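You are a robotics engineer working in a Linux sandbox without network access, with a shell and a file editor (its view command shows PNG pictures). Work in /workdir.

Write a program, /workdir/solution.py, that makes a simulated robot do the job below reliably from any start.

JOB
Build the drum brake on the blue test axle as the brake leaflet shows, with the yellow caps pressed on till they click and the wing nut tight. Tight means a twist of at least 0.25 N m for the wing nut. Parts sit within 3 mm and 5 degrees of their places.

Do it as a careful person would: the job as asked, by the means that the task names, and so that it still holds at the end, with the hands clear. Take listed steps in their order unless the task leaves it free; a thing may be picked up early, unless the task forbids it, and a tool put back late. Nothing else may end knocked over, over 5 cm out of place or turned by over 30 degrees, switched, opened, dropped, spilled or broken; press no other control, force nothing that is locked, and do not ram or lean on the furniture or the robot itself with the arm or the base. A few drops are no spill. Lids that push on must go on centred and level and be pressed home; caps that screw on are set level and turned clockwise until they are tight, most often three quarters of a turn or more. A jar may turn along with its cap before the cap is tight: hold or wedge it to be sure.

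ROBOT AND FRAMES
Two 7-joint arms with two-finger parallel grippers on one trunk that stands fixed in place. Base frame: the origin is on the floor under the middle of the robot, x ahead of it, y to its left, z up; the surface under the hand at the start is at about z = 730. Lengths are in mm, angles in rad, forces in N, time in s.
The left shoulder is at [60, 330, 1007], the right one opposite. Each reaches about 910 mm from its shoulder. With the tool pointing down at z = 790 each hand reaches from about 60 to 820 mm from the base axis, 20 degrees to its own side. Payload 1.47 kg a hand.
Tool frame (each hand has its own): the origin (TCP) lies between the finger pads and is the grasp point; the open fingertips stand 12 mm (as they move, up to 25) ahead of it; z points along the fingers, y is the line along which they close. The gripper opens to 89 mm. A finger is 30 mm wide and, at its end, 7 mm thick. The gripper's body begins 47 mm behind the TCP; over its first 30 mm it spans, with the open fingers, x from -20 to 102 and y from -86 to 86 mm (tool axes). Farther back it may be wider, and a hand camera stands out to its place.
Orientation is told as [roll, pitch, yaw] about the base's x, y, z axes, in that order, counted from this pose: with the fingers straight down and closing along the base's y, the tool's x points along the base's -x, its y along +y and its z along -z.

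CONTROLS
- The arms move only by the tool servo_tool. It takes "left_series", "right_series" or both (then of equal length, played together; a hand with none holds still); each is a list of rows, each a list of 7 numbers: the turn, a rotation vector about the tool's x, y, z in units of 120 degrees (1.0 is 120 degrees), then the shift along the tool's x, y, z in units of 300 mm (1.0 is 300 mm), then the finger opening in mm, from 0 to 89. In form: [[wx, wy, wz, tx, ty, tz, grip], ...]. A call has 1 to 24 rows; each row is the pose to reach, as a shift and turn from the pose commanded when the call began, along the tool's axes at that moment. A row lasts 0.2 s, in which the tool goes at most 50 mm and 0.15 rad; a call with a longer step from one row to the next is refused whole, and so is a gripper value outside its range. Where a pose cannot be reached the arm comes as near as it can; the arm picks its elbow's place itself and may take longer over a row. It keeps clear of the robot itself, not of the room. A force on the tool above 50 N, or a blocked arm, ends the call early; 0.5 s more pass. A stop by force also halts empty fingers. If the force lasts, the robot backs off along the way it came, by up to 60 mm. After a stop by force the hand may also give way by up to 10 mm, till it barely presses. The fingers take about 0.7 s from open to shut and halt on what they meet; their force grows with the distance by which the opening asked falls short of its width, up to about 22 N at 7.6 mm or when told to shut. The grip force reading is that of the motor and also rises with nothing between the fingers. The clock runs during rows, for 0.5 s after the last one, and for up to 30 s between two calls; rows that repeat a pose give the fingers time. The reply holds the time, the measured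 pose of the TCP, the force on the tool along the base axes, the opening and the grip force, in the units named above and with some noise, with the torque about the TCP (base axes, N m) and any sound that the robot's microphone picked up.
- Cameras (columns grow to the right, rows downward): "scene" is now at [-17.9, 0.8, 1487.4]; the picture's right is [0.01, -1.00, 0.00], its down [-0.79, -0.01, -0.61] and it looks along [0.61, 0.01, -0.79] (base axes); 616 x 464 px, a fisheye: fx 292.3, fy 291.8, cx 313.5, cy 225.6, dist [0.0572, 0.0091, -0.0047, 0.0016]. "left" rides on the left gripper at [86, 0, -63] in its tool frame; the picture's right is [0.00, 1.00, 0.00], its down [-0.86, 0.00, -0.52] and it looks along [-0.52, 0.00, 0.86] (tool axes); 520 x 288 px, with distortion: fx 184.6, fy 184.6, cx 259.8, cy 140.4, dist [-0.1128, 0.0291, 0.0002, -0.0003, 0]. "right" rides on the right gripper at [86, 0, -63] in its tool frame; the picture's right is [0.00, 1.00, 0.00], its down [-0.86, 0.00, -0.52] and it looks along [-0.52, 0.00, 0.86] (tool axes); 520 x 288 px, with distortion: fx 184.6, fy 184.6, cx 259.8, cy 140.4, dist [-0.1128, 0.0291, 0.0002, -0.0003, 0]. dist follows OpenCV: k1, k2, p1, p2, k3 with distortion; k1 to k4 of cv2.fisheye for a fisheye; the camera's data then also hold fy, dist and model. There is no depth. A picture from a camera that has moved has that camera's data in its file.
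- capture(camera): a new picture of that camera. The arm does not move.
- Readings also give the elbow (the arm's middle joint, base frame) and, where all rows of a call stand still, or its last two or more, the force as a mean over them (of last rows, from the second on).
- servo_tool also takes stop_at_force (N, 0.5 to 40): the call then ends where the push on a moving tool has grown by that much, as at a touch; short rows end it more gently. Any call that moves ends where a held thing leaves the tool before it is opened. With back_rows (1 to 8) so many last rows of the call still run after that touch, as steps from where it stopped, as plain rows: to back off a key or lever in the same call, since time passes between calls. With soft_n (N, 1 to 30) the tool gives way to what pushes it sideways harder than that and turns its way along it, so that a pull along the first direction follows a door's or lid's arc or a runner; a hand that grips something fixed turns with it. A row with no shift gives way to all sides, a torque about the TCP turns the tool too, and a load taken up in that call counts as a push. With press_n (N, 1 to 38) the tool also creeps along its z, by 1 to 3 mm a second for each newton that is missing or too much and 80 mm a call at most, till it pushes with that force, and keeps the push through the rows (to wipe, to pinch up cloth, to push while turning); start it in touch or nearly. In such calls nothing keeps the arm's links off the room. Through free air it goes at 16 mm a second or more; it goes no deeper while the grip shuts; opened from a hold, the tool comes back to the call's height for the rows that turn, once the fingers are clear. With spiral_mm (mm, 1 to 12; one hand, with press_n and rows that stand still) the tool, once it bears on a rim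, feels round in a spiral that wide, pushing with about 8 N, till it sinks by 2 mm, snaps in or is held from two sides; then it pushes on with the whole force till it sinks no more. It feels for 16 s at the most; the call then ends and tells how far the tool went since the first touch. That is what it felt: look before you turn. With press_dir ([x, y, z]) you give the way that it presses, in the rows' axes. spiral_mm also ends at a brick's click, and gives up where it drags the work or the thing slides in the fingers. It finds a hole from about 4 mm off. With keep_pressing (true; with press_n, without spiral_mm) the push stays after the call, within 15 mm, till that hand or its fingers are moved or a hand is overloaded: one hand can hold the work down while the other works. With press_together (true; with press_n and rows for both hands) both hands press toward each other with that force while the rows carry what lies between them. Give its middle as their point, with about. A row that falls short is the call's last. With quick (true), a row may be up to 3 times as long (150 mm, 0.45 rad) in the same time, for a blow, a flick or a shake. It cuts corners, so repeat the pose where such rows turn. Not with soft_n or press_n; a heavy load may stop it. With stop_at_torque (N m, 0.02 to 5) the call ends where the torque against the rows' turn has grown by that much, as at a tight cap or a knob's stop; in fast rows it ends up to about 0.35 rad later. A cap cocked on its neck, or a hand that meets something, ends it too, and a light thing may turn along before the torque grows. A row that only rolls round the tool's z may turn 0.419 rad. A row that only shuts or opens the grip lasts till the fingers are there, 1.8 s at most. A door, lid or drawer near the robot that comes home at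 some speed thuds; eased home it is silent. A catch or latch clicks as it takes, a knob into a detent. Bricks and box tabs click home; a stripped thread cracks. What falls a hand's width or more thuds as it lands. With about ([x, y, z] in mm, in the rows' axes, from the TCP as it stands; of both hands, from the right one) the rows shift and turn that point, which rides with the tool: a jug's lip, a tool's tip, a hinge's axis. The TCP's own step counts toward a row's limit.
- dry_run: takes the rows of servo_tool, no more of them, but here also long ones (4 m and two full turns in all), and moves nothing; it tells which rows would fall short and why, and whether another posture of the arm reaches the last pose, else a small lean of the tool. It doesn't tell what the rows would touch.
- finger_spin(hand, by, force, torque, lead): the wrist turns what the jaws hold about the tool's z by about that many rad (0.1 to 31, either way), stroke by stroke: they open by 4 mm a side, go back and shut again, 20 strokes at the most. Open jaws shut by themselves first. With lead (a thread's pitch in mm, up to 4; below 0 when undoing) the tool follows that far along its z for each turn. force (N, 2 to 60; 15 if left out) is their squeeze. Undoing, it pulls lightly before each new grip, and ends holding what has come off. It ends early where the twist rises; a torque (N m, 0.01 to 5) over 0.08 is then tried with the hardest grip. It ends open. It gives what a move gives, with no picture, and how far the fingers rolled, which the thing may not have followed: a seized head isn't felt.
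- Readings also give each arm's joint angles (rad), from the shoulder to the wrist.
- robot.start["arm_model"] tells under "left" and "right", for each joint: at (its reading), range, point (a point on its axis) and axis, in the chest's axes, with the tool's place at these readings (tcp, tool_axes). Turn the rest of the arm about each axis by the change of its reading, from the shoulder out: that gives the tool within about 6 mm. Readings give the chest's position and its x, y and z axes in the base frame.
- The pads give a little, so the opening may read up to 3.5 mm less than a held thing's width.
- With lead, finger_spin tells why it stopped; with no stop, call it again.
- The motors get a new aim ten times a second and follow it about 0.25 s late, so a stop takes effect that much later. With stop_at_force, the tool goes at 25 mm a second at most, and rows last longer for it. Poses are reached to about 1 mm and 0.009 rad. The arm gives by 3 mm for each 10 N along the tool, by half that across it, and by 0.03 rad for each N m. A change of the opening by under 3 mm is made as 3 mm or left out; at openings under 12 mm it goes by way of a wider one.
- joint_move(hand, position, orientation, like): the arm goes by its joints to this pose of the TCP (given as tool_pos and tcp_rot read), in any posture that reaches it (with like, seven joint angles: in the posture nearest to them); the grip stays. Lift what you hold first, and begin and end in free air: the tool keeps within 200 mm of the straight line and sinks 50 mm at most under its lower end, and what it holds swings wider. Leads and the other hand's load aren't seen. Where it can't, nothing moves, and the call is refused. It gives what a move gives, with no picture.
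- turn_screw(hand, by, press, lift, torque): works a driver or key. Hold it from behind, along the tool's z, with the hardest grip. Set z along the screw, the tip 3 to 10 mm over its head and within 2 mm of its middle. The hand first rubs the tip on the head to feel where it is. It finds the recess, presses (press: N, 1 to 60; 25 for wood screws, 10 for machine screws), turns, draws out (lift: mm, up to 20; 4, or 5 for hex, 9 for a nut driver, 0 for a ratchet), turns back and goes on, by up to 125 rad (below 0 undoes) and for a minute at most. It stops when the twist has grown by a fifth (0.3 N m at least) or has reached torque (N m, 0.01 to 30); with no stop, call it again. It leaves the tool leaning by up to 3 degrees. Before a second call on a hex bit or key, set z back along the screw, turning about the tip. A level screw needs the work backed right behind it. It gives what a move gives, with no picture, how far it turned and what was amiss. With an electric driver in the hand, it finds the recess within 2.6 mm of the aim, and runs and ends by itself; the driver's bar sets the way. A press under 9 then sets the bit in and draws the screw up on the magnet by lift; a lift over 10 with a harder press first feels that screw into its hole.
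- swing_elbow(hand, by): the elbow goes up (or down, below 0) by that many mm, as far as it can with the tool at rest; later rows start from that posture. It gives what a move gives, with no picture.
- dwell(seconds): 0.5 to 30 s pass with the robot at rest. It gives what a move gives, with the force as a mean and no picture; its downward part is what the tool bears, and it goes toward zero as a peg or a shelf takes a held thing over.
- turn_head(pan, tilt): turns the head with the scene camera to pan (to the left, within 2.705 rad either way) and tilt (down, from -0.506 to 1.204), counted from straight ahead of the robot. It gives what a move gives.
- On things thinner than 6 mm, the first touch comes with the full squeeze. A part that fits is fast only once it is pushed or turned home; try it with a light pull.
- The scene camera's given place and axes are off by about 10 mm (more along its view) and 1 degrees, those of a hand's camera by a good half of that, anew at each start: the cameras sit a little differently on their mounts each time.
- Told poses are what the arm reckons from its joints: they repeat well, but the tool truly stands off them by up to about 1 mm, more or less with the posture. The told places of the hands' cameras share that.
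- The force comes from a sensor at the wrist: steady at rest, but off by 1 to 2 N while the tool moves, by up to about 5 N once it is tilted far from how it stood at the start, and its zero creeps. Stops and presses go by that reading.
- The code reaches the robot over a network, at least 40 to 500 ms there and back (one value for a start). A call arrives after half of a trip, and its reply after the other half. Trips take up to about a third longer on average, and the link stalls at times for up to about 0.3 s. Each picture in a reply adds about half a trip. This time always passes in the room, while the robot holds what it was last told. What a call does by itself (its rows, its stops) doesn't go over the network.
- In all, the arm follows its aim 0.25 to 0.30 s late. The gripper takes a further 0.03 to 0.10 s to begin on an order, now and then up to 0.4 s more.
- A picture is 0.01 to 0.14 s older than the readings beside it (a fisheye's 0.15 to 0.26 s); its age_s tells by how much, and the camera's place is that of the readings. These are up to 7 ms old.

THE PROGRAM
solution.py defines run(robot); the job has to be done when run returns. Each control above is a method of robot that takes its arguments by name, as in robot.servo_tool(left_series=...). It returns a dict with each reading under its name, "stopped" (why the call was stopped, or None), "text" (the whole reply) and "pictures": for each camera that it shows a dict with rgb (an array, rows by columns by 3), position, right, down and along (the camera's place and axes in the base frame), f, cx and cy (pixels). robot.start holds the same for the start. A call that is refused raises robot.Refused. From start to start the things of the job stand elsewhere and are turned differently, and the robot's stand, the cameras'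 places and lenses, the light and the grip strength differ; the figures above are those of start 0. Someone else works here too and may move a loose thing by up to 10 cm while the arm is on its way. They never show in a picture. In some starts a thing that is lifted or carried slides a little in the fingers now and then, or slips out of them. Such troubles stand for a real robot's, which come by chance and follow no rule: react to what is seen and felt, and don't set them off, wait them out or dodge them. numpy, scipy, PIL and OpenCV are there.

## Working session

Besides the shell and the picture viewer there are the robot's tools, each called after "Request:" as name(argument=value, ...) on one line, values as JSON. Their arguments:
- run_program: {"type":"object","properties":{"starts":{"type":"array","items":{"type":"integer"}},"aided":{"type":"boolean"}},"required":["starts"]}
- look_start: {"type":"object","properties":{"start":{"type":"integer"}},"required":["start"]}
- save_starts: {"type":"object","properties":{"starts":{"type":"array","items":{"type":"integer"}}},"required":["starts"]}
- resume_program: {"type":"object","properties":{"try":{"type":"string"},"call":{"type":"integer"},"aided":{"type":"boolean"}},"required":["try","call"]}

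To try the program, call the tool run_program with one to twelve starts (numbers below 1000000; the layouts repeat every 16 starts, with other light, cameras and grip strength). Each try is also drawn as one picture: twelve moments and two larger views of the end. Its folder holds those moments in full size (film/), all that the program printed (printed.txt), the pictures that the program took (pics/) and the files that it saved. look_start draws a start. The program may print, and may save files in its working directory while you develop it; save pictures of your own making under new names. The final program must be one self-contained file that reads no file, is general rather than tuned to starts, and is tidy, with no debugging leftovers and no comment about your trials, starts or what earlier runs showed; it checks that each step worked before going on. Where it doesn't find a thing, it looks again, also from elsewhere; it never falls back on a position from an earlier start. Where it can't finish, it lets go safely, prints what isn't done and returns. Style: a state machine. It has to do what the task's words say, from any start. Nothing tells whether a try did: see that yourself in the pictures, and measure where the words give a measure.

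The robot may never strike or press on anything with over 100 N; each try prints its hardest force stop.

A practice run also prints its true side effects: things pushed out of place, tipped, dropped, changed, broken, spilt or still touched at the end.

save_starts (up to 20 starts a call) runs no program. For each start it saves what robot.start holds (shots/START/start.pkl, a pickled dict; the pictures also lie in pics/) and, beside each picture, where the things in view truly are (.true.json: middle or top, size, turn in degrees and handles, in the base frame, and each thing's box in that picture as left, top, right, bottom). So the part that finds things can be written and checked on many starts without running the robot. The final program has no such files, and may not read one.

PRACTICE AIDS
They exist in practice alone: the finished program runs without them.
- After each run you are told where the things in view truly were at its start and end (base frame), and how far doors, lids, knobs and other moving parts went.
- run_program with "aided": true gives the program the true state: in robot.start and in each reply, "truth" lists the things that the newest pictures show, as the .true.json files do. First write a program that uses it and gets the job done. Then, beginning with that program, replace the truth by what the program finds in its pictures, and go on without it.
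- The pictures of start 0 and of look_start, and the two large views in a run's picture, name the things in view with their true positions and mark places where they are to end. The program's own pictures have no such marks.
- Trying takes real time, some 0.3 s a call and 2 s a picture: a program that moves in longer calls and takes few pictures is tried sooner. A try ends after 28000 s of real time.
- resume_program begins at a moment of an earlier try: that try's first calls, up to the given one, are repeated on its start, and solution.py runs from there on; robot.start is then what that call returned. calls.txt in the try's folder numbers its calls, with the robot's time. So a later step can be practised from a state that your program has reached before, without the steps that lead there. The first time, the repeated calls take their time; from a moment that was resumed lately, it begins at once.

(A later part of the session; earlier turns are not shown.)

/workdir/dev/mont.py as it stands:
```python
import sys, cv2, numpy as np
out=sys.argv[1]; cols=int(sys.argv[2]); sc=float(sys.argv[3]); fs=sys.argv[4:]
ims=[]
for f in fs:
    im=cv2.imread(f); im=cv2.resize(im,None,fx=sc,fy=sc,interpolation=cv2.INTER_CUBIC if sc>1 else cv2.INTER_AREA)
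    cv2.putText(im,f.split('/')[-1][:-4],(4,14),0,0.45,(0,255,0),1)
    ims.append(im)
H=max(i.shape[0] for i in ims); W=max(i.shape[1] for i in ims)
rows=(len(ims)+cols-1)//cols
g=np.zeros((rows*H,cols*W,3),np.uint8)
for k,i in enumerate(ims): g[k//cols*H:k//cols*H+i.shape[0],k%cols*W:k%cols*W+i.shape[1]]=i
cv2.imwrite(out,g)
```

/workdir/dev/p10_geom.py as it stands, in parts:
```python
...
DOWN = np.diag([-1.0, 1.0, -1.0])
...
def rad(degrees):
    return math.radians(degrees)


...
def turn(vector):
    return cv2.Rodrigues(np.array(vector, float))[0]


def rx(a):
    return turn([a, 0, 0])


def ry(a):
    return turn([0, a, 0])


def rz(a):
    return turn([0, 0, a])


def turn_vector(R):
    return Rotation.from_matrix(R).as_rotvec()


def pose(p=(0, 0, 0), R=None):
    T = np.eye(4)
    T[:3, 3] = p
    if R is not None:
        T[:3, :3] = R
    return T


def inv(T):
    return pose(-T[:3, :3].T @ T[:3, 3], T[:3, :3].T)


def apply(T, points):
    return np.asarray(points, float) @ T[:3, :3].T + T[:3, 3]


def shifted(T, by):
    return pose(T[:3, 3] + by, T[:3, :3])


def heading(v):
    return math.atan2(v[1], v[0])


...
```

```bash
cd /workdir; cat > dev/arm0.py <<'EOF'
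# development harness: arm with 4x4 poses
np.set_printoptions(precision=2,suppress=True,linewidth=200)
NOM=pose([86,0,-63],Rotation.from_matrix(np.stack([[0,1,0],[-0.8556,0,-0.5177],[-0.5177,0,0.8556]],1)).as_matrix())
def tip(g): return math.sqrt(55**2-(g/2-9)**2)-29.9
def tool(p,yaw,pitch=0,roll=0): return pose(p,rz(rad(yaw))@ry(rad(pitch))@rx(rad(roll))@DOWN)
def at(x,y,z,yaw): return pose([x,y,z],rz(rad(yaw)))
class Arm:
    def __init__(s,robot,side):
        s.r,s.side=robot,side; s.read(robot.start); s.aim=s.at.copy(); s.g=min(89,s.width)
    def read(s,r):
        k=s.side+'_'
        s.at=pose(r[k+'tool_pos'],Rotation.from_euler('xyz',r[k+'tcp_rot']).as_matrix()@DOWN)
        s.force=np.array(r[k+'wrist_force']); s.torque=np.array(r[k+'ft_torque']); s.width=r[k+'gripper_width']; s.q=np.array(r[k+'joint angles']); s.reply=r; s.ff=r[k+'finger_force']
    def play(s,poses,g,**kw):
        rows=[]
        for T in poses:
            D=inv(s.aim)@T; rows.append([*map(float,turn_vector(D[:3,:3])/rad(120)),*map(float,D[:3,3]/300),float(g)])
        r=s.r.servo_tool(**{s.side+'_series':rows},**kw); s.read(r); s.g=g; s.aim=poses[-1].copy()
        if r['stopped'] or np.linalg.norm(s.at[:3,3]-s.aim[:3,3])>5 or any(k in kw for k in('soft_n','press_n')):
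            if not kw: print('!!',s.side,r['stopped'],s.at[:3,3],s.aim[:3,3])
            s.aim=s.at.copy()
        return r
    def go(s,T=None,g=None,step=45,astep=0.14,hold=0,**kw):
        T=s.aim if T is None else T; g=s.g if g is None else g; A=s.aim.copy()
        w=turn_vector(A[:3,:3].T@T[:3,:3]); d=T[:3,3]-A[:3,3]
        n=int(max(1,np.ceil(np.linalg.norm(d)/step),np.ceil(np.linalg.norm(w)/astep)))
        poses=[pose(A[:3,3]+d*k/n,A[:3,:3]@turn(w*k/n)) for k in range(1,n+1)]; poses+=[poses[-1]]*hold
        for i in range(0,len(poses),24):
            r=s.play(poses[i:i+24],g,**kw)
            if r['stopped']: break
        return r
    def yaw(s):
        a=math.degrees(heading(-s.aim[:3,0])); return (a+40)%360-40 if s.side=='left' else (a-40)%360-320
    def travel(s,T,z=930,g=None):
        if s.aim[2,3]<z-1: s.go(shifted(s.aim,[0,0,z-s.aim[2,3]]))
        a=math.degrees(heading(-T[:3,0])); a=(a+40)%360-40 if s.side=='left' else (a-40)%360-320
        H=shifted(T,[0,0,max(0,z-T[2,3])]); a0=s.yaw()
        if abs(a-a0)>150: s.go(tool((s.aim[:3,3]+H[:3,3])/2,(a+a0)/2),g)
        s.go(H,g); s.go(T,g,step=30)
    def settle(s,T,n=2):
        s.go(T,hold=2)
        for k in range(n):
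            e=T[:3,3]-s.at[:3,3]; w=turn_vector(T[:3,:3]@s.at[:3,:3].T)
            if np.linalg.norm(e[:2])<0.35 and abs(e[2])<0.6 and np.abs(w).max()<0.008: break
            s.go(pose(s.aim[:3,3]+0.7*e,turn(np.where(np.abs(w)>0.008,w,0))@s.aim[:3,:3]),hold=2)
        return s.at[:3,3]-T[:3,3]
    def by(s,d,**kw): return s.go(shifted(s.aim,d),**kw)
    def grip(s,g):
        r=s.go(g=g,hold=2); return r
    def snap(s): 
        r=s.r.capture(camera=s.side); s.truth=r.get('truth'); return r['pictures'][s.side]
    def look(s,target,yaw,pitch=31,dist=170):
        T=tool([0,0,0],yaw,pitch); C=T@NOM; T[:3,3]=np.array(target)-C[:3,2]*dist-C[:3,3]; s.travel(T,z=max(T[2,3],880)); s.go(hold=1); return s.snap()
    def say(s,tag):
        r=s.reply; extra={k:v for k,v in r.items() if not k.startswith(('left_','right_','chest','head')) and k not in('text','pictures','truth','stopped','t') and 'joints allow' not in k}
        print('%-14s'%tag,s.at[:3,3],'F',s.force,'M',s.torque,'w',s.width,s.ff,r['stopped'] or '',extra or '')
    def tell(s,*names):
        t=s.truth; t=t['things'] if isinstance(t,dict) else t
        for x in t or []:
            if any(n in x['name'] for n in names): print('   truth',x['name'],x['centre'],x['yaw'],x['tilt'],x['foot_top_z'])
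B=at(459.85,50.04,730,-90.06)
def pick(a,Tp,G,g0,g1=0,name=''):
    T=Tp@G; a.travel(shifted(T,[0,0,40]),g=g0); a.snap(); a.go(shifted(T,[0,0,3]),step=15); print('settle',a.settle(T)); a.say(name+' at'); a.grip(g1); a.say('gripped'); a.snap()
    a.by([0,0,30],step=6,hold=3); a.say('lifted'); a.snap()
def lower(a,d,f=5,step=3,**kw):
    r=a.by([0,0,-d],step=step,stop_at_force=f,**kw); a.say('lowered'); return r['stopped']
def release(a,g,name,up=60):
    a.snap(); a.grip(g); a.say('released'); a.snap(); a.by([0,0,up],step=10); a.say('up'); a.snap(); a.tell(name)
EOF
cat > dev/ex7.py <<'EOF'
def run(robot):
    L=Arm(robot,'left'); R=Arm(robot,'right')
    R.go(tool([330,-380,1000],0))
    # plate
    G=tool([0,0,9.5+tip(27.6)],90)
    pick(L,at(355.4,270.5,730,96.75),G,45,name='plate')
    T=B@at(0,0,113,0)@G; L.travel(T,z=T[2,3]+20); print(L.settle(T)); L.snap()
    lower(L,15); L.snap(); lower(L,45); lower(L,12);  lower(L,12)
    release(L,40,'plate',up=90)
    L.travel(tool([300,380,1000],0))
    R.look(B[:3,3]+[0,0,35],0); R.look(B[:3,3]+[0,0,35],-90,0)
    # cam
    G=tool([0,0,30+tip(7.4)],-90)
    pick(R,at(375.07,115.83,730,74.63),G,30,name='cam')
    T=B@at(0,-42.2,42,0)@tool([0,0,30+tip(7.4)],90); R.travel(T,z=930); print(R.settle(T)); R.snap()
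    lower(R,12); lower(R,20)
    release(R,20,'cam',up=90)
    R.look(B[:3,3]+[0,0,35],0); R.look(B[:3,3]+[0,0,35],-90,0)
    # shoes
    for name,Tp,sx,yaw in (('leading',at(343.4,-51.87,730,180.31),1,90),('trailing',at(362.46,-178.63,730,-5.1),-1,-90)):
        G=tool([sx*51.3,0,11+tip(8)],yaw)
        pick(R,Tp,G,25,name=name)
        sw=pose([sx*13,42,0],rz(sx*rad(2)))@pose([-sx*13,-42,0])
        T=B@at(0,0,73,0)@sw@G; R.travel(T,z=930); print(R.settle(T)); R.snap()
        lower(R,12); lower(R,25)
        T=B@at(0,0,0,0)@G; T[2,3]=R.aim[2,3]+1; R.settle(T); R.say('swung')
        release(R,16,name,up=90)
        R.look(B[:3,3]+[0,0,45],0); R.look(B[:3,3]+[0,0,45],-90,0); R.look(B[:3,3]+[0,0,45],-20,-15)
EOF
cat dev/p10_geom.py dev/arm0.py dev/ex7.py > solution.py
```

```text
(no output)
```

Request:
run_program(starts=[0], aided=true)

```text
start 0: the program ran to its end; ended at 214 s after 162 calls; force stops 0; side effects: none; picture: runs/010_start0/film.png
truly, at the start (base frame, mm): backing plate middle [354.0, 282.0, 749.0], turned 97.0 degrees; brake cam middle [375.0, 116.0, 752.0], turned 75.0 degrees; leading shoe middle [314.0, -53.0, 741.0], turned -180.0 degrees; trailing shoe middle [334.0, -175.0, 741.0], turned -5.0 degrees; return spring middle [528.0, 171.0, 735.0], turned 45.0 degrees; return spring middle [452.0, -276.0, 745.0], turned -153.0 degrees; link plate middle [523.0, -154.0, 749.0], turned -91.0 degrees; axle sleeve middle [590.0, 21.0, 744.0], turned 95.0 degrees; brake drum middle [564.0, 301.0, 756.0], turned -96.0 degrees; axle washer middle [524.0, -91.0, 749.0], turned -91.0 degrees; pin cap middle [674.0, -294.0, 736.0], turned -129.0 degrees; pin cap middle [376.0, -319.0, 736.0], turned 67.0 degrees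; wing nut middle [596.0, -311.0, 744.0], turned 92.0 degrees; brake parts board middle [523.0, -179.0, 747.0], turned -91.0 degrees
truly, at the end (base frame, mm): backing plate middle [401.0, 135.0, 759.0], turned -3.0 degrees; brake cam middle [349.0, 93.0, 740.0], turned 125.0 degrees; leading shoe middle [465.0, 17.0, 749.0], turned -96.0 degrees; trailing shoe middle [462.0, 86.0, 755.0], turned -90.0 degrees; return spring middle [528.0, 171.0, 735.0], turned 45.0 degrees; return spring middle [452.0, -276.0, 745.0], turned -153.0 degrees; link plate middle [523.0, -154.0, 749.0], turned -91.0 degrees; axle sleeve middle [590.0, 21.0, 744.0], turned 95.0 degrees; brake drum middle [564.0, 301.0, 756.0], turned -96.0 degrees; axle washer middle [524.0, -91.0, 749.0], turned -91.0 degrees; pin cap middle [674.0, -294.0, 736.0], turned -129.0 degrees; pin cap middle [376.0, -319.0, 736.0], turned 67.0 degrees; wing nut middle [596.0, -311.0, 744.0], turned 92.0 degrees; brake parts board middle [523.0, -179.0, 747.0], turned -91.0 degrees; red tape gun middle [443.0, 492.0, 759.0], turned 5.0 degrees; brake leaflet middle [769.0, -9.0, 863.0], turned -86.0 degrees
truly, parts that move: brown carton right bottom flap turns from 90 (shut) to 0 (open) degrees: -0 at the start, -0 to -0 on the way, -0 at the end; brown carton back bottom flap turns from 90 (shut) to 0 (open) degrees: 0 at the start, 0 to 0 on the way, 0 at the end
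18.4  
lifted         [374.7 116.1 814.9] F [0.1 0.1 0.1] M [-0.02  0.    0.  ] w 0.0 17.7  
[0.05 0.32 0.26]
lowered        [417.8  50.3 814.8] F [0.  0.2 0.3] M [-0.03 -0.01  0.  ] w 0.0 17.7  
lowered        [417.4  50.1 795.5] F [0.  0.2 0.1] M [-0.03 -0.01  0.01] w 0.0 17.6  
released       [417.3  50.1 795.2] F [-0.1  0.2  0.1] M [-0.04 -0.03  0.01] w 20.1 0.0  
up             [418.   50.4 885.6] F [ 0.  -0.2 -0.2] M [ 0.03 -0.01  0.01] w 20.1 0.0  
   truth brake cam [349.0, 93.0, 740.0] 125.0 91 [725.0, 754.0]
settle [-0.   -0.15  0.73]
leading at     [292.1 -52.3 766.6] F [0.  0.1 0.2] M [-0.01 -0.01  0.  ] w 24.9 0.1  
gripped        [292.2 -52.3 766.5] F [0.  0.4 0. ] M [-0.03 -0.01  0.01] w 9.9 22.0  
lifted         [291.8 -52.6 796.1] F [ 0.2  0.  -0.7] M [-0.02  0.01  0.01] w 9.9 21.6  
[-0.36  0.5   0.03]
lowered        [460.7  -2.8 826.8] F [ 0.   0.1 -0.7] M [-0.04 -0.02  0.  ] w 9.9 22.1  
lowered        [461.4  -3.  803.2] F [ 0.  -0.3  0.2] M [ 0.01 -0.01  0.01] w 9.9 21.8 stopped in row 9 (right hand): the force on the tool changed by as much as was asked; the commanded pose now lies on the row's line, as far along as the tool got {'stopped in row 9 (right hand)': "the force on the tool changed by as much as was asked; the commanded pose now lies on the row's line, as far along as the tool got"}
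swung          [459.8  -1.  804.5] F [-2.1 -1.1  3.1] M [ 0.2  -0.08  0.1 ] w 9.9 22.4  
released       [459.8  -1.2 804.8] F [ 0.4 -0.1  1.3] M [ 0.02 -0.01 -0.01] w 16.5 0.1  
up             [459.7  -0.6 893.4] F [ 0.1  0.2 -0.2] M [-0.04  0.    0.  ] w 16.5 0.0  
   truth leading shoe [465.0, 17.0, 749.0] -96.0 0 [738.0, 760.0]
settle [-0.56 -0.23  0.53]
trailing at    [ 310.8 -174.3  766.4] F [-0.1  0.5 -0.1] M [-0.08 -0.03  0.01] w 25.2 0.0  
gripped        [ 310.8 -174.2  766.4] F [-0.1  0.6 -0.2] M [-0.07 -0.01  0.02] w 9.9 21.6  
lifted         [ 311.  -173.   796.1] F [-0.1  0.3 -0.7] M [-0.04 -0.01  0.01] w 9.9 21.5  
[0.33 0.12 0.33]
lowered        [461.6 102.6 826.8] F [ 0.   0.3 -0.6] M [-0.03 -0.02  0.01] w 9.9 22.5  
lowered        [461.5 102.6 803.4] F [-0.1  1.6  2.7] M [-0.23 -0.03  0.01] w 9.9 22.1  
swung          [459.6 102.  803.9] F [0.2 3.1 2.8] M [-0.28 -0.03  0.03] w 9.9 21.6  
released       [459.4 102.  804.1] F [-0.5  1.4  1.2] M [-0.14 -0.04  0.  ] w 15.9 0.1  
up             [459.9 101.1 892.1] F [ 0.   0.3 -0.1] M [-0.05 -0.02  0.01] w 16.5 0.0  
   truth trailing shoe [462.0, 86.0, 755.0] -90.0 9 [735.0, 775.0]
```

```bash
cd /workdir; head -32 runs/010_start0/printed.txt | cut -c1-250; python3 dev/mont.py pics/m.png 3 0.9 $(ls runs/010_start0/pics/*left.png | sed -n 2,10p)
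```

```text
settle [ 0.1  -0.8   0.11]
plate at       [355.5 269.7 764.5] F [ 0.2  0.  -0.7] M [0.   0.02 0.  ] w 45.3 0.1  
gripped        [355.4 270.  764.5] F [-0.3 -0.9 -0.6] M [-0.13 -0.01  0.  ] w 27.9 21.6  
lifted         [355.3 270.4 794.4] F [ 0.1 -0.1 -2.5] M [ 0.    0.01 -0.01] w 27.9 21.9  
!! left stopped in row 12 (left hand): the held thing left the tool; the commanded pose is now the measured one [407.8 159.4 897.7] [407.62 159.99 897.39]
[-0.15 -0.14  0.01]
lowered        [459.9  49.7 863.9] F [ 0.2 -0.4 -0.1] M [0.04 0.01 0.  ] w 0.0 17.2 stopped in row 5 (left hand): the force on the tool changed by as much as was asked; the commanded pose now lies on the row's line, as far along as the tool got {'sto
lowered        [460.   49.7 863.9] F [ 0.  -0.3 -0.4] M [ 0.04 -0.01  0.  ] w 0.0 16.7 stopped in row 3 (left hand): the force on the tool changed by as much as was asked; the commanded pose now lies on the row's line, as far along as the tool got {'
lowered        [460.1  49.6 863.9] F [-0.3 -0.5  0. ] M [ 0.09 -0.02  0.  ] w 0.0 17.6 stopped in row 3 (left hand): the force on the tool changed by as much as was asked; the commanded pose now lies on the row's line, as far along as the tool got {'
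lowered        [460.   49.7 863.9] F [ 0.  -0.2  0.2] M [0.06 0.   0.  ] w 0.0 17.2 stopped in row 3 (left hand): the force on the tool changed by as much as was asked; the commanded pose now lies on the row's line, as far along as the tool got {'sto
released       [460.   49.7 863.8] F [-0.2 -0.4 -0.3] M [ 0.06 -0.03 -0.01] w 39.9 0.0  
up             [460.1  49.9 954.5] F [ 0.  -0.3 -0.4] M [0.05 0.   0.  ] w 39.9 0.0  
   truth backing plate [401.0, 135.0, 759.0] -3.0 9 [724.0, 793.0]
   truth link plate [523.0, -154.0, 749.0] -91.0 0 [748.0, 751.0]
settle [-0.77  0.87 -0.74]
cam at         [374.3 116.7 784.1] F [-0.3  0.   0.3] M [ 0.   -0.05  0.01] w 29.7 0.1  
gripped        [374.3 116.7 784.1] F [-0.1 -0.1  0.2] M [ 0.01 -0.02  0.02] w 0.0 18.4  
lifted         [374.7 116.1 814.9] F [0.1 0.1 0.1] M [-0.02  0.    0.  ] w 0.0 17.7  
[0.05 0.32 0.26]
lowered        [417.8  50.3 814.8] F [0.  0.2 0.3] M [-0.03 -0.01  0.  ] w 0.0 17.7  
lowered        [417.4  50.1 795.5] F [0.  0.2 0.1] M [-0.03 -0.01  0.01] w 0.0 17.6  
released       [417.3  50.1 795.2] F [-0.1  0.2  0.1] M [-0.04 -0.03  0.01] w 20.1 0.0  
up             [418.   50.4 885.6] F [ 0.  -0.2 -0.2] M [ 0.03 -0.01  0.01] w 20.1 0.0  
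   truth brake cam [349.0, 93.0, 740.0] 125.0 91 [725.0, 754.0]
settle [-0.   -0.15  0.73]
leading at     [292.1 -52.3 766.6] F [0.  0.1 0.2] M [-0.01 -0.01  0.  ] w 24.9 0.1  
gripped        [292.2 -52.3 766.5] F [0.  0.4 0. ] M [-0.03 -0.01  0.01] w 9.9 22.0  
lifted         [291.8 -52.6 796.1] F [ 0.2  0.  -0.7] M [-0.02  0.01  0.01] w 9.9 21.6  
[-0.36  0.5   0.03]
lowered        [460.7  -2.8 826.8] F [ 0.   0.1 -0.7] M [-0.04 -0.02  0.  ] w 9.9 22.1  
lowered        [461.4  -3.  803.2] F [ 0.  -0.3  0.2] M [ 0.01 -0.01  0.01] w 9.9 21.8 stopped in row 9 (right hand): the force on the tool changed by as much as was asked; the commanded pose now lies on the row's line, as far along as the tool got {
swung          [459.8  -1.  804.5] F [-2.1 -1.1  3.1] M [ 0.2  -0.08  0.1 ] w 9.9 22.4  
```

View /workdir/pics/m.png

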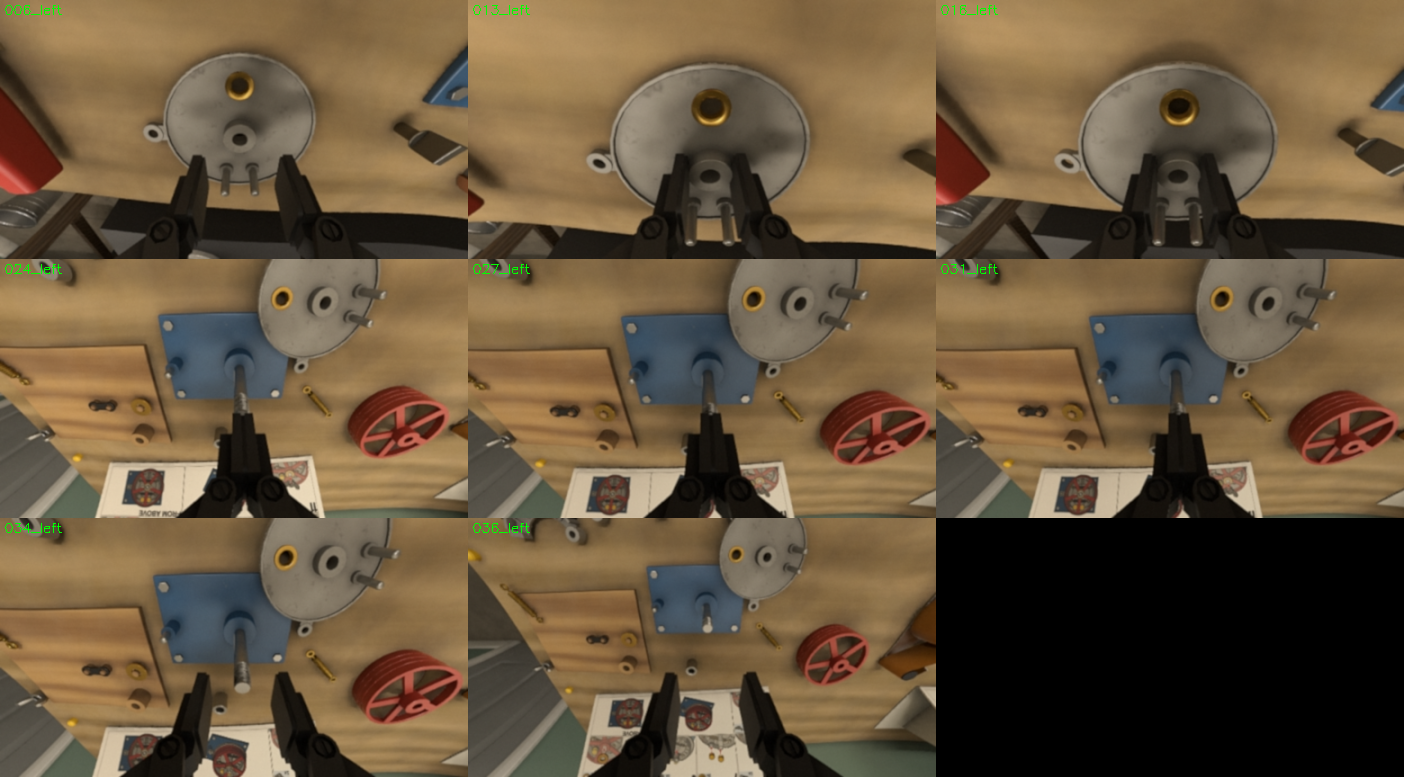

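```bash
cd /workdir; cat runs/010_start0/calls.txt | head -30 | cut -c1-200; cat > dev/ex8.py <<'EOF'
def run(robot):
    L=Arm(robot,'left'); R=Arm(robot,'right')
    R.go(tool([330,-380,1000],0))
    G=tool([0,0,9.5+tip(27.6)],90)
    pick(L,at(355.4,270.5,730,96.75),G,45,name='plate')
    for k in range(4):
        L.by([0,0,25],step=12); L.say('up'); L.snap(); L.tell('backing')
    for k in range(8):
        L.go(pose(L.aim[:3,3]+[12,-25,0],rz(rad(21))@L.aim[:3,:3]),astep=0.07); L.say('turn'); L.snap(); L.tell('backing')
    for k in range(4):
        L.go(pose(L.aim[:3,3],rz(rad(90*(-1)**(k+1)))@L.aim[:3,:3])); L.say('turn'); L.snap(); L.tell('backing')
EOF
cat dev/p10_geom.py dev/arm0.py dev/ex8.py > solution.py
```

```text
1 1.5 s servo_tool
2 4.6 s servo_tool
3 7.7 s servo_tool
4 9.4 s servo_tool
5 9.6 s capture
6 10.9 s servo_tool
7 12.2 s servo_tool
8 13.6 s servo_tool
9 14.9 s servo_tool
10 16.6 s servo_tool
11 16.8 s capture
12 19.1 s servo_tool
13 19.3 s capture
14 20.8 s servo_tool
15 24.0 s servo_tool
16 27.1 s servo_tool
17 28.1 s servo_tool
18 29.4 s servo_tool
19 30.7 s servo_tool
20 30.9 s capture
21 32.9 s servo_tool
22 33.0 s capture
23 34.3 s servo_tool
24 35.5 s servo_tool
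25 36.6 s servo_tool
26 36.8 s capture
27 38.6 s servo_tool
28 38.7 s capture
29 41.3 s servo_tool
30 41.4 s capture
```

Request:
run_program(starts=[0], aided=true)

```text
start 0: the program ran to its end; ended at 57 s after 45 calls; force stops 0; side effects: brake plate is still touched; picture: runs/011_start0/film.png
truly, at the start (base frame, mm): backing plate middle [354.0, 282.0, 749.0], turned 97.0 degrees; brake cam middle [375.0, 116.0, 752.0], turned 75.0 degrees; leading shoe middle [314.0, -53.0, 741.0], turned -180.0 degrees; trailing shoe middle [334.0, -175.0, 741.0], turned -5.0 degrees; return spring middle [528.0, 171.0, 735.0], turned 45.0 degrees; return spring middle [452.0, -276.0, 745.0], turned -153.0 degrees; link plate middle [523.0, -154.0, 749.0], turned -91.0 degrees; axle sleeve middle [590.0, 21.0, 744.0], turned 95.0 degrees; brake drum middle [564.0, 301.0, 756.0], turned -96.0 degrees; axle washer middle [524.0, -91.0, 749.0], turned -91.0 degrees; pin cap middle [674.0, -294.0, 736.0], turned -129.0 degrees; pin cap middle [376.0, -319.0, 736.0], turned 67.0 degrees; wing nut middle [596.0, -311.0, 744.0], turned 92.0 degrees; brake parts board middle [523.0, -179.0, 747.0], turned -91.0 degrees
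truly, at the end (base frame, mm): backing plate middle [449.0, 60.0, 880.0], turned -96.0 degrees; brake cam middle [375.0, 116.0, 752.0], turned 75.0 degrees; leading shoe middle [314.0, -53.0, 741.0], turned -180.0 degrees; trailing shoe middle [334.0, -175.0, 741.0], turned -5.0 degrees; return spring middle [528.0, 171.0, 735.0], turned 45.0 degrees; return spring middle [452.0, -276.0, 745.0], turned -153.0 degrees; link plate middle [523.0, -154.0, 749.0], turned -91.0 degrees; axle sleeve middle [590.0, 21.0, 744.0], turned 95.0 degrees; brake drum middle [564.0, 301.0, 756.0], turned -96.0 degrees; axle washer middle [524.0, -91.0, 749.0], turned -91.0 degrees; pin cap middle [674.0, -294.0, 736.0], turned -129.0 degrees; pin cap middle [376.0, -319.0, 736.0], turned 67.0 degrees; wing nut middle [596.0, -311.0, 744.0], turned 92.0 degrees; brake parts board middle [523.0, -179.0, 747.0], turned -91.0 degrees; brake leaflet middle [769.0, -9.0, 863.0], turned -86.0 degrees; red tape gun middle [443.0, 492.0, 759.0], turned 5.0 degrees
truly, parts that move: brown carton right bottom flap turns from 90 (shut) to 0 (open) degrees: -0 at the start, -0 to -0 on the way, -0 at the end
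270.5 819.7] F [ 0.1 -0.4 -3.3] M [ 0.05  0.   -0.01] w 27.9 21.7  
   truth backing plate [354.0, 282.0, 804.0] 97.0 0 [785.0, 824.0]
up             [355.3 271.  844.4] F [ 0.1 -0.5 -3.2] M [ 0.07  0.   -0.01] w 27.9 21.7  
   truth backing plate [354.0, 282.0, 829.0] 97.0 0 [810.0, 849.0]
up             [355.  270.  869.4] F [ 0.2 -0.3 -3.1] M [ 0.04  0.03 -0.02] w 27.9 22.1  
   truth backing plate [354.0, 281.0, 854.0] 97.0 0 [835.0, 874.0]
up             [354.8 270.4 894.7] F [ 0.  -0.1 -3.3] M [ 0.02 -0.01  0.  ] w 27.9 22.4  
   truth backing plate [354.0, 281.0, 879.0] 97.0 0 [860.0, 899.0]
turn           [366.7 245.1 894.7] F [-0.3  0.1 -3.2] M [-0.03 -0.05  0.  ] w 27.9 21.7  
   truth backing plate [362.0, 255.0, 880.0] 118.0 0 [860.0, 899.0]
turn           [379.  220.  894.6] F [-0.2 -0.5 -3.2] M [ 0.07 -0.05  0.  ] w 27.9 22.0  
   truth backing plate [371.0, 228.0, 880.0] 138.0 0 [860.0, 899.0]
turn           [391.2 195.1 894.6] F [ 0.1 -0.3 -3.4] M [ 0.04  0.   -0.01] w 27.9 21.6  
   truth backing plate [381.0, 199.0, 879.0] 159.0 0 [860.0, 899.0]
turn           [403.1 170.2 894.2] F [-0.1 -0.3 -2.9] M [ 0.05 -0.03  0.  ] w 27.9 21.5  
   truth backing plate [392.0, 171.0, 879.0] -180.0 0 [859.0, 899.0]
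turn           [415.2 145.5 894.7] F [-0.2 -0.3 -3.6] M [ 0.04 -0.05  0.  ] w 27.9 22.6  
   truth backing plate [404.0, 142.0, 880.0] -159.0 0 [860.0, 899.0]
turn           [427.5 120.2 894.6] F [-0.1 -0.2 -3.1] M [ 0.02 -0.02 -0.01] w 27.9 21.4  
   truth backing plate [419.0, 114.0, 880.0] -138.0 0 [860.0, 899.0]
turn           [439.5  95.4 894.6] F [-0.5 -0.2 -2.8] M [ 0.02 -0.07  0.  ] w 27.9 21.6  
   truth backing plate [434.0, 86.0, 880.0] -117.0 0 [861.0, 900.0]
turn           [451.6  70.9 894.8] F [-0.3 -0.2 -3. ] M [ 0.03 -0.04  0.  ] w 27.9 21.9  
   truth backing plate [449.0, 60.0, 880.0] -96.0 0 [861.0, 899.0]
turn           [450.8  70.3 894.1] F [-0.2 -0.1 -3.2] M [ 0.02 -0.04 -0.01] w 27.9 21.8  
   truth backing plate [440.0, 72.0, 879.0] 175.0 0 [860.0, 899.0]
turn           [451.1  70.1 895.1] F [ 0.1 -0.5 -3.1] M [ 0.08  0.01 -0.01] w 27.9 21.4  
   truth backing plate [449.0, 60.0, 880.0] -96.0 0 [861.0, 899.0]
turn           [451.4  70.3 894.6] F [ 0.3 -0.5 -3. ] M [ 0.06  0.03 -0.02] w 27.9 21.3  
   truth backing plate [441.0, 72.0, 880.0] 174.0 0 [860.0, 899.0]
turn           [451.2  70.5 895. ] F [ 0.2 -0.2 -3.3] M [ 0.02  0.03 -0.02] w 27.9 21.4  
   truth backing plate [449.0, 60.0, 880.0] -96.0 0 [861.0, 899.0]
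```

```bash
cd /workdir; cat runs/011_start0/printed.txt | cut -c1-200
```

```text
settle [-0.5   0.3   0.01]
plate at       [354.9 270.8 764.4] F [ 0.3 -0.1 -0.8] M [0.02 0.05 0.  ] w 45.3 0.0  
gripped        [354.9 270.8 764.3] F [-0.2 -0.7 -0.6] M [-0.07  0.01 -0.03] w 27.9 21.7  
lifted         [355.  270.8 795.1] F [ 0.  -0.1 -2.5] M [0.01 0.   0.  ] w 27.9 21.6  
up             [354.6 270.5 819.7] F [ 0.1 -0.4 -3.3] M [ 0.05  0.   -0.01] w 27.9 21.7  
   truth backing plate [354.0, 282.0, 804.0] 97.0 0 [785.0, 824.0]
up             [355.3 271.  844.4] F [ 0.1 -0.5 -3.2] M [ 0.07  0.   -0.01] w 27.9 21.7  
   truth backing plate [354.0, 282.0, 829.0] 97.0 0 [810.0, 849.0]
up             [355.  270.  869.4] F [ 0.2 -0.3 -3.1] M [ 0.04  0.03 -0.02] w 27.9 22.1  
   truth backing plate [354.0, 281.0, 854.0] 97.0 0 [835.0, 874.0]
up             [354.8 270.4 894.7] F [ 0.  -0.1 -3.3] M [ 0.02 -0.01  0.  ] w 27.9 22.4  
   truth backing plate [354.0, 281.0, 879.0] 97.0 0 [860.0, 899.0]
turn           [366.7 245.1 894.7] F [-0.3  0.1 -3.2] M [-0.03 -0.05  0.  ] w 27.9 21.7  
   truth backing plate [362.0, 255.0, 880.0] 118.0 0 [860.0, 899.0]
turn           [379.  220.  894.6] F [-0.2 -0.5 -3.2] M [ 0.07 -0.05  0.  ] w 27.9 22.0  
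   truth backing plate [371.0, 228.0, 880.0] 138.0 0 [860.0, 899.0]
turn           [391.2 195.1 894.6] F [ 0.1 -0.3 -3.4] M [ 0.04  0.   -0.01] w 27.9 21.6  
   truth backing plate [381.0, 199.0, 879.0] 159.0 0 [860.0, 899.0]
turn           [403.1 170.2 894.2] F [-0.1 -0.3 -2.9] M [ 0.05 -0.03  0.  ] w 27.9 21.5  
   truth backing plate [392.0, 171.0, 879.0] -180.0 0 [859.0, 899.0]
turn           [415.2 145.5 894.7] F [-0.2 -0.3 -3.6] M [ 0.04 -0.05  0.  ] w 27.9 22.6  
   truth backing plate [404.0, 142.0, 880.0] -159.0 0 [860.0, 899.0]
turn           [427.5 120.2 894.6] F [-0.1 -0.2 -3.1] M [ 0.02 -0.02 -0.01] w 27.9 21.4  
   truth backing plate [419.0, 114.0, 880.0] -138.0 0 [860.0, 899.0]
turn           [439.5  95.4 894.6] F [-0.5 -0.2 -2.8] M [ 0.02 -0.07  0.  ] w 27.9 21.6  
   truth backing plate [434.0, 86.0, 880.0] -117.0 0 [861.0, 900.0]
turn           [451.6  70.9 894.8] F [-0.3 -0.2 -3. ] M [ 0.03 -0.04  0.  ] w 27.9 21.9  
   truth backing plate [449.0, 60.0, 880.0] -96.0 0 [861.0, 899.0]
turn           [450.8  70.3 894.1] F [-0.2 -0.1 -3.2] M [ 0.02 -0.04 -0.01] w 27.9 21.8  
   truth backing plate [440.0, 72.0, 879.0] 175.0 0 [860.0, 899.0]
turn           [451.1  70.1 895.1] F [ 0.1 -0.5 -3.1] M [ 0.08  0.01 -0.01] w 27.9 21.4  
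   truth backing plate [449.0, 60.0, 880.0] -96.0 0 [861.0, 899.0]
turn           [451.4  70.3 894.6] F [ 0.3 -0.5 -3. ] M [ 0.06  0.03 -0.02] w 27.9 21.3  
   truth backing plate [441.0, 72.0, 880.0] 174.0 0 [860.0, 899.0]
turn           [451.2  70.5 895. ] F [ 0.2 -0.2 -3.3] M [ 0.02  0.03 -0.02] w 27.9 21.4  
   truth backing plate [449.0, 60.0, 880.0] -96.0 0 [861.0, 899.0]
```

```bash
cd /workdir; cat > dev/ex9.py <<'EOF'
def find(t,name):
    t=t['things'] if isinstance(t,dict) else t
    return [x for x in t if name in x['name']]
def run(robot):
    L=Arm(robot,'left'); R=Arm(robot,'right')
    R.go(tool([330,-380,1000],0))
    x=find(robot.start['truth'],'backing')[0]; Tp=at(*x['centre'][:2],730,x['yaw'])@pose([-11,0,0])
    G=tool([0,0,9.5+tip(27.6)],90)
    T=Tp@G; L.travel(shifted(T,[0,0,40]),g=45); L.go(T,step=15); L.grip(0); L.say('gripped')
    H=shifted(L.aim,[0,0,133]); L.go(H); y=L.yaw(); sg=1 if y<130 else -1
    H2=pose(H[:3,3]+[52,-110,0],rz(sg*rad(86))@H[:3,:3])
    for k in range(10):
        r=L.go(H2 if k%2==0 else H); L.snap(); x=find(L.truth,'backing')[0]
        print(k,r['t'],r['stopped'],L.width,apply(inv(L.at),x['centre']),x['tilt'],round((x['yaw']-L.yaw())%360))
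        if r['stopped']: break
EOF
cat dev/p10_geom.py dev/arm0.py dev/ex9.py > solution.py
```

```text
(no output)
```

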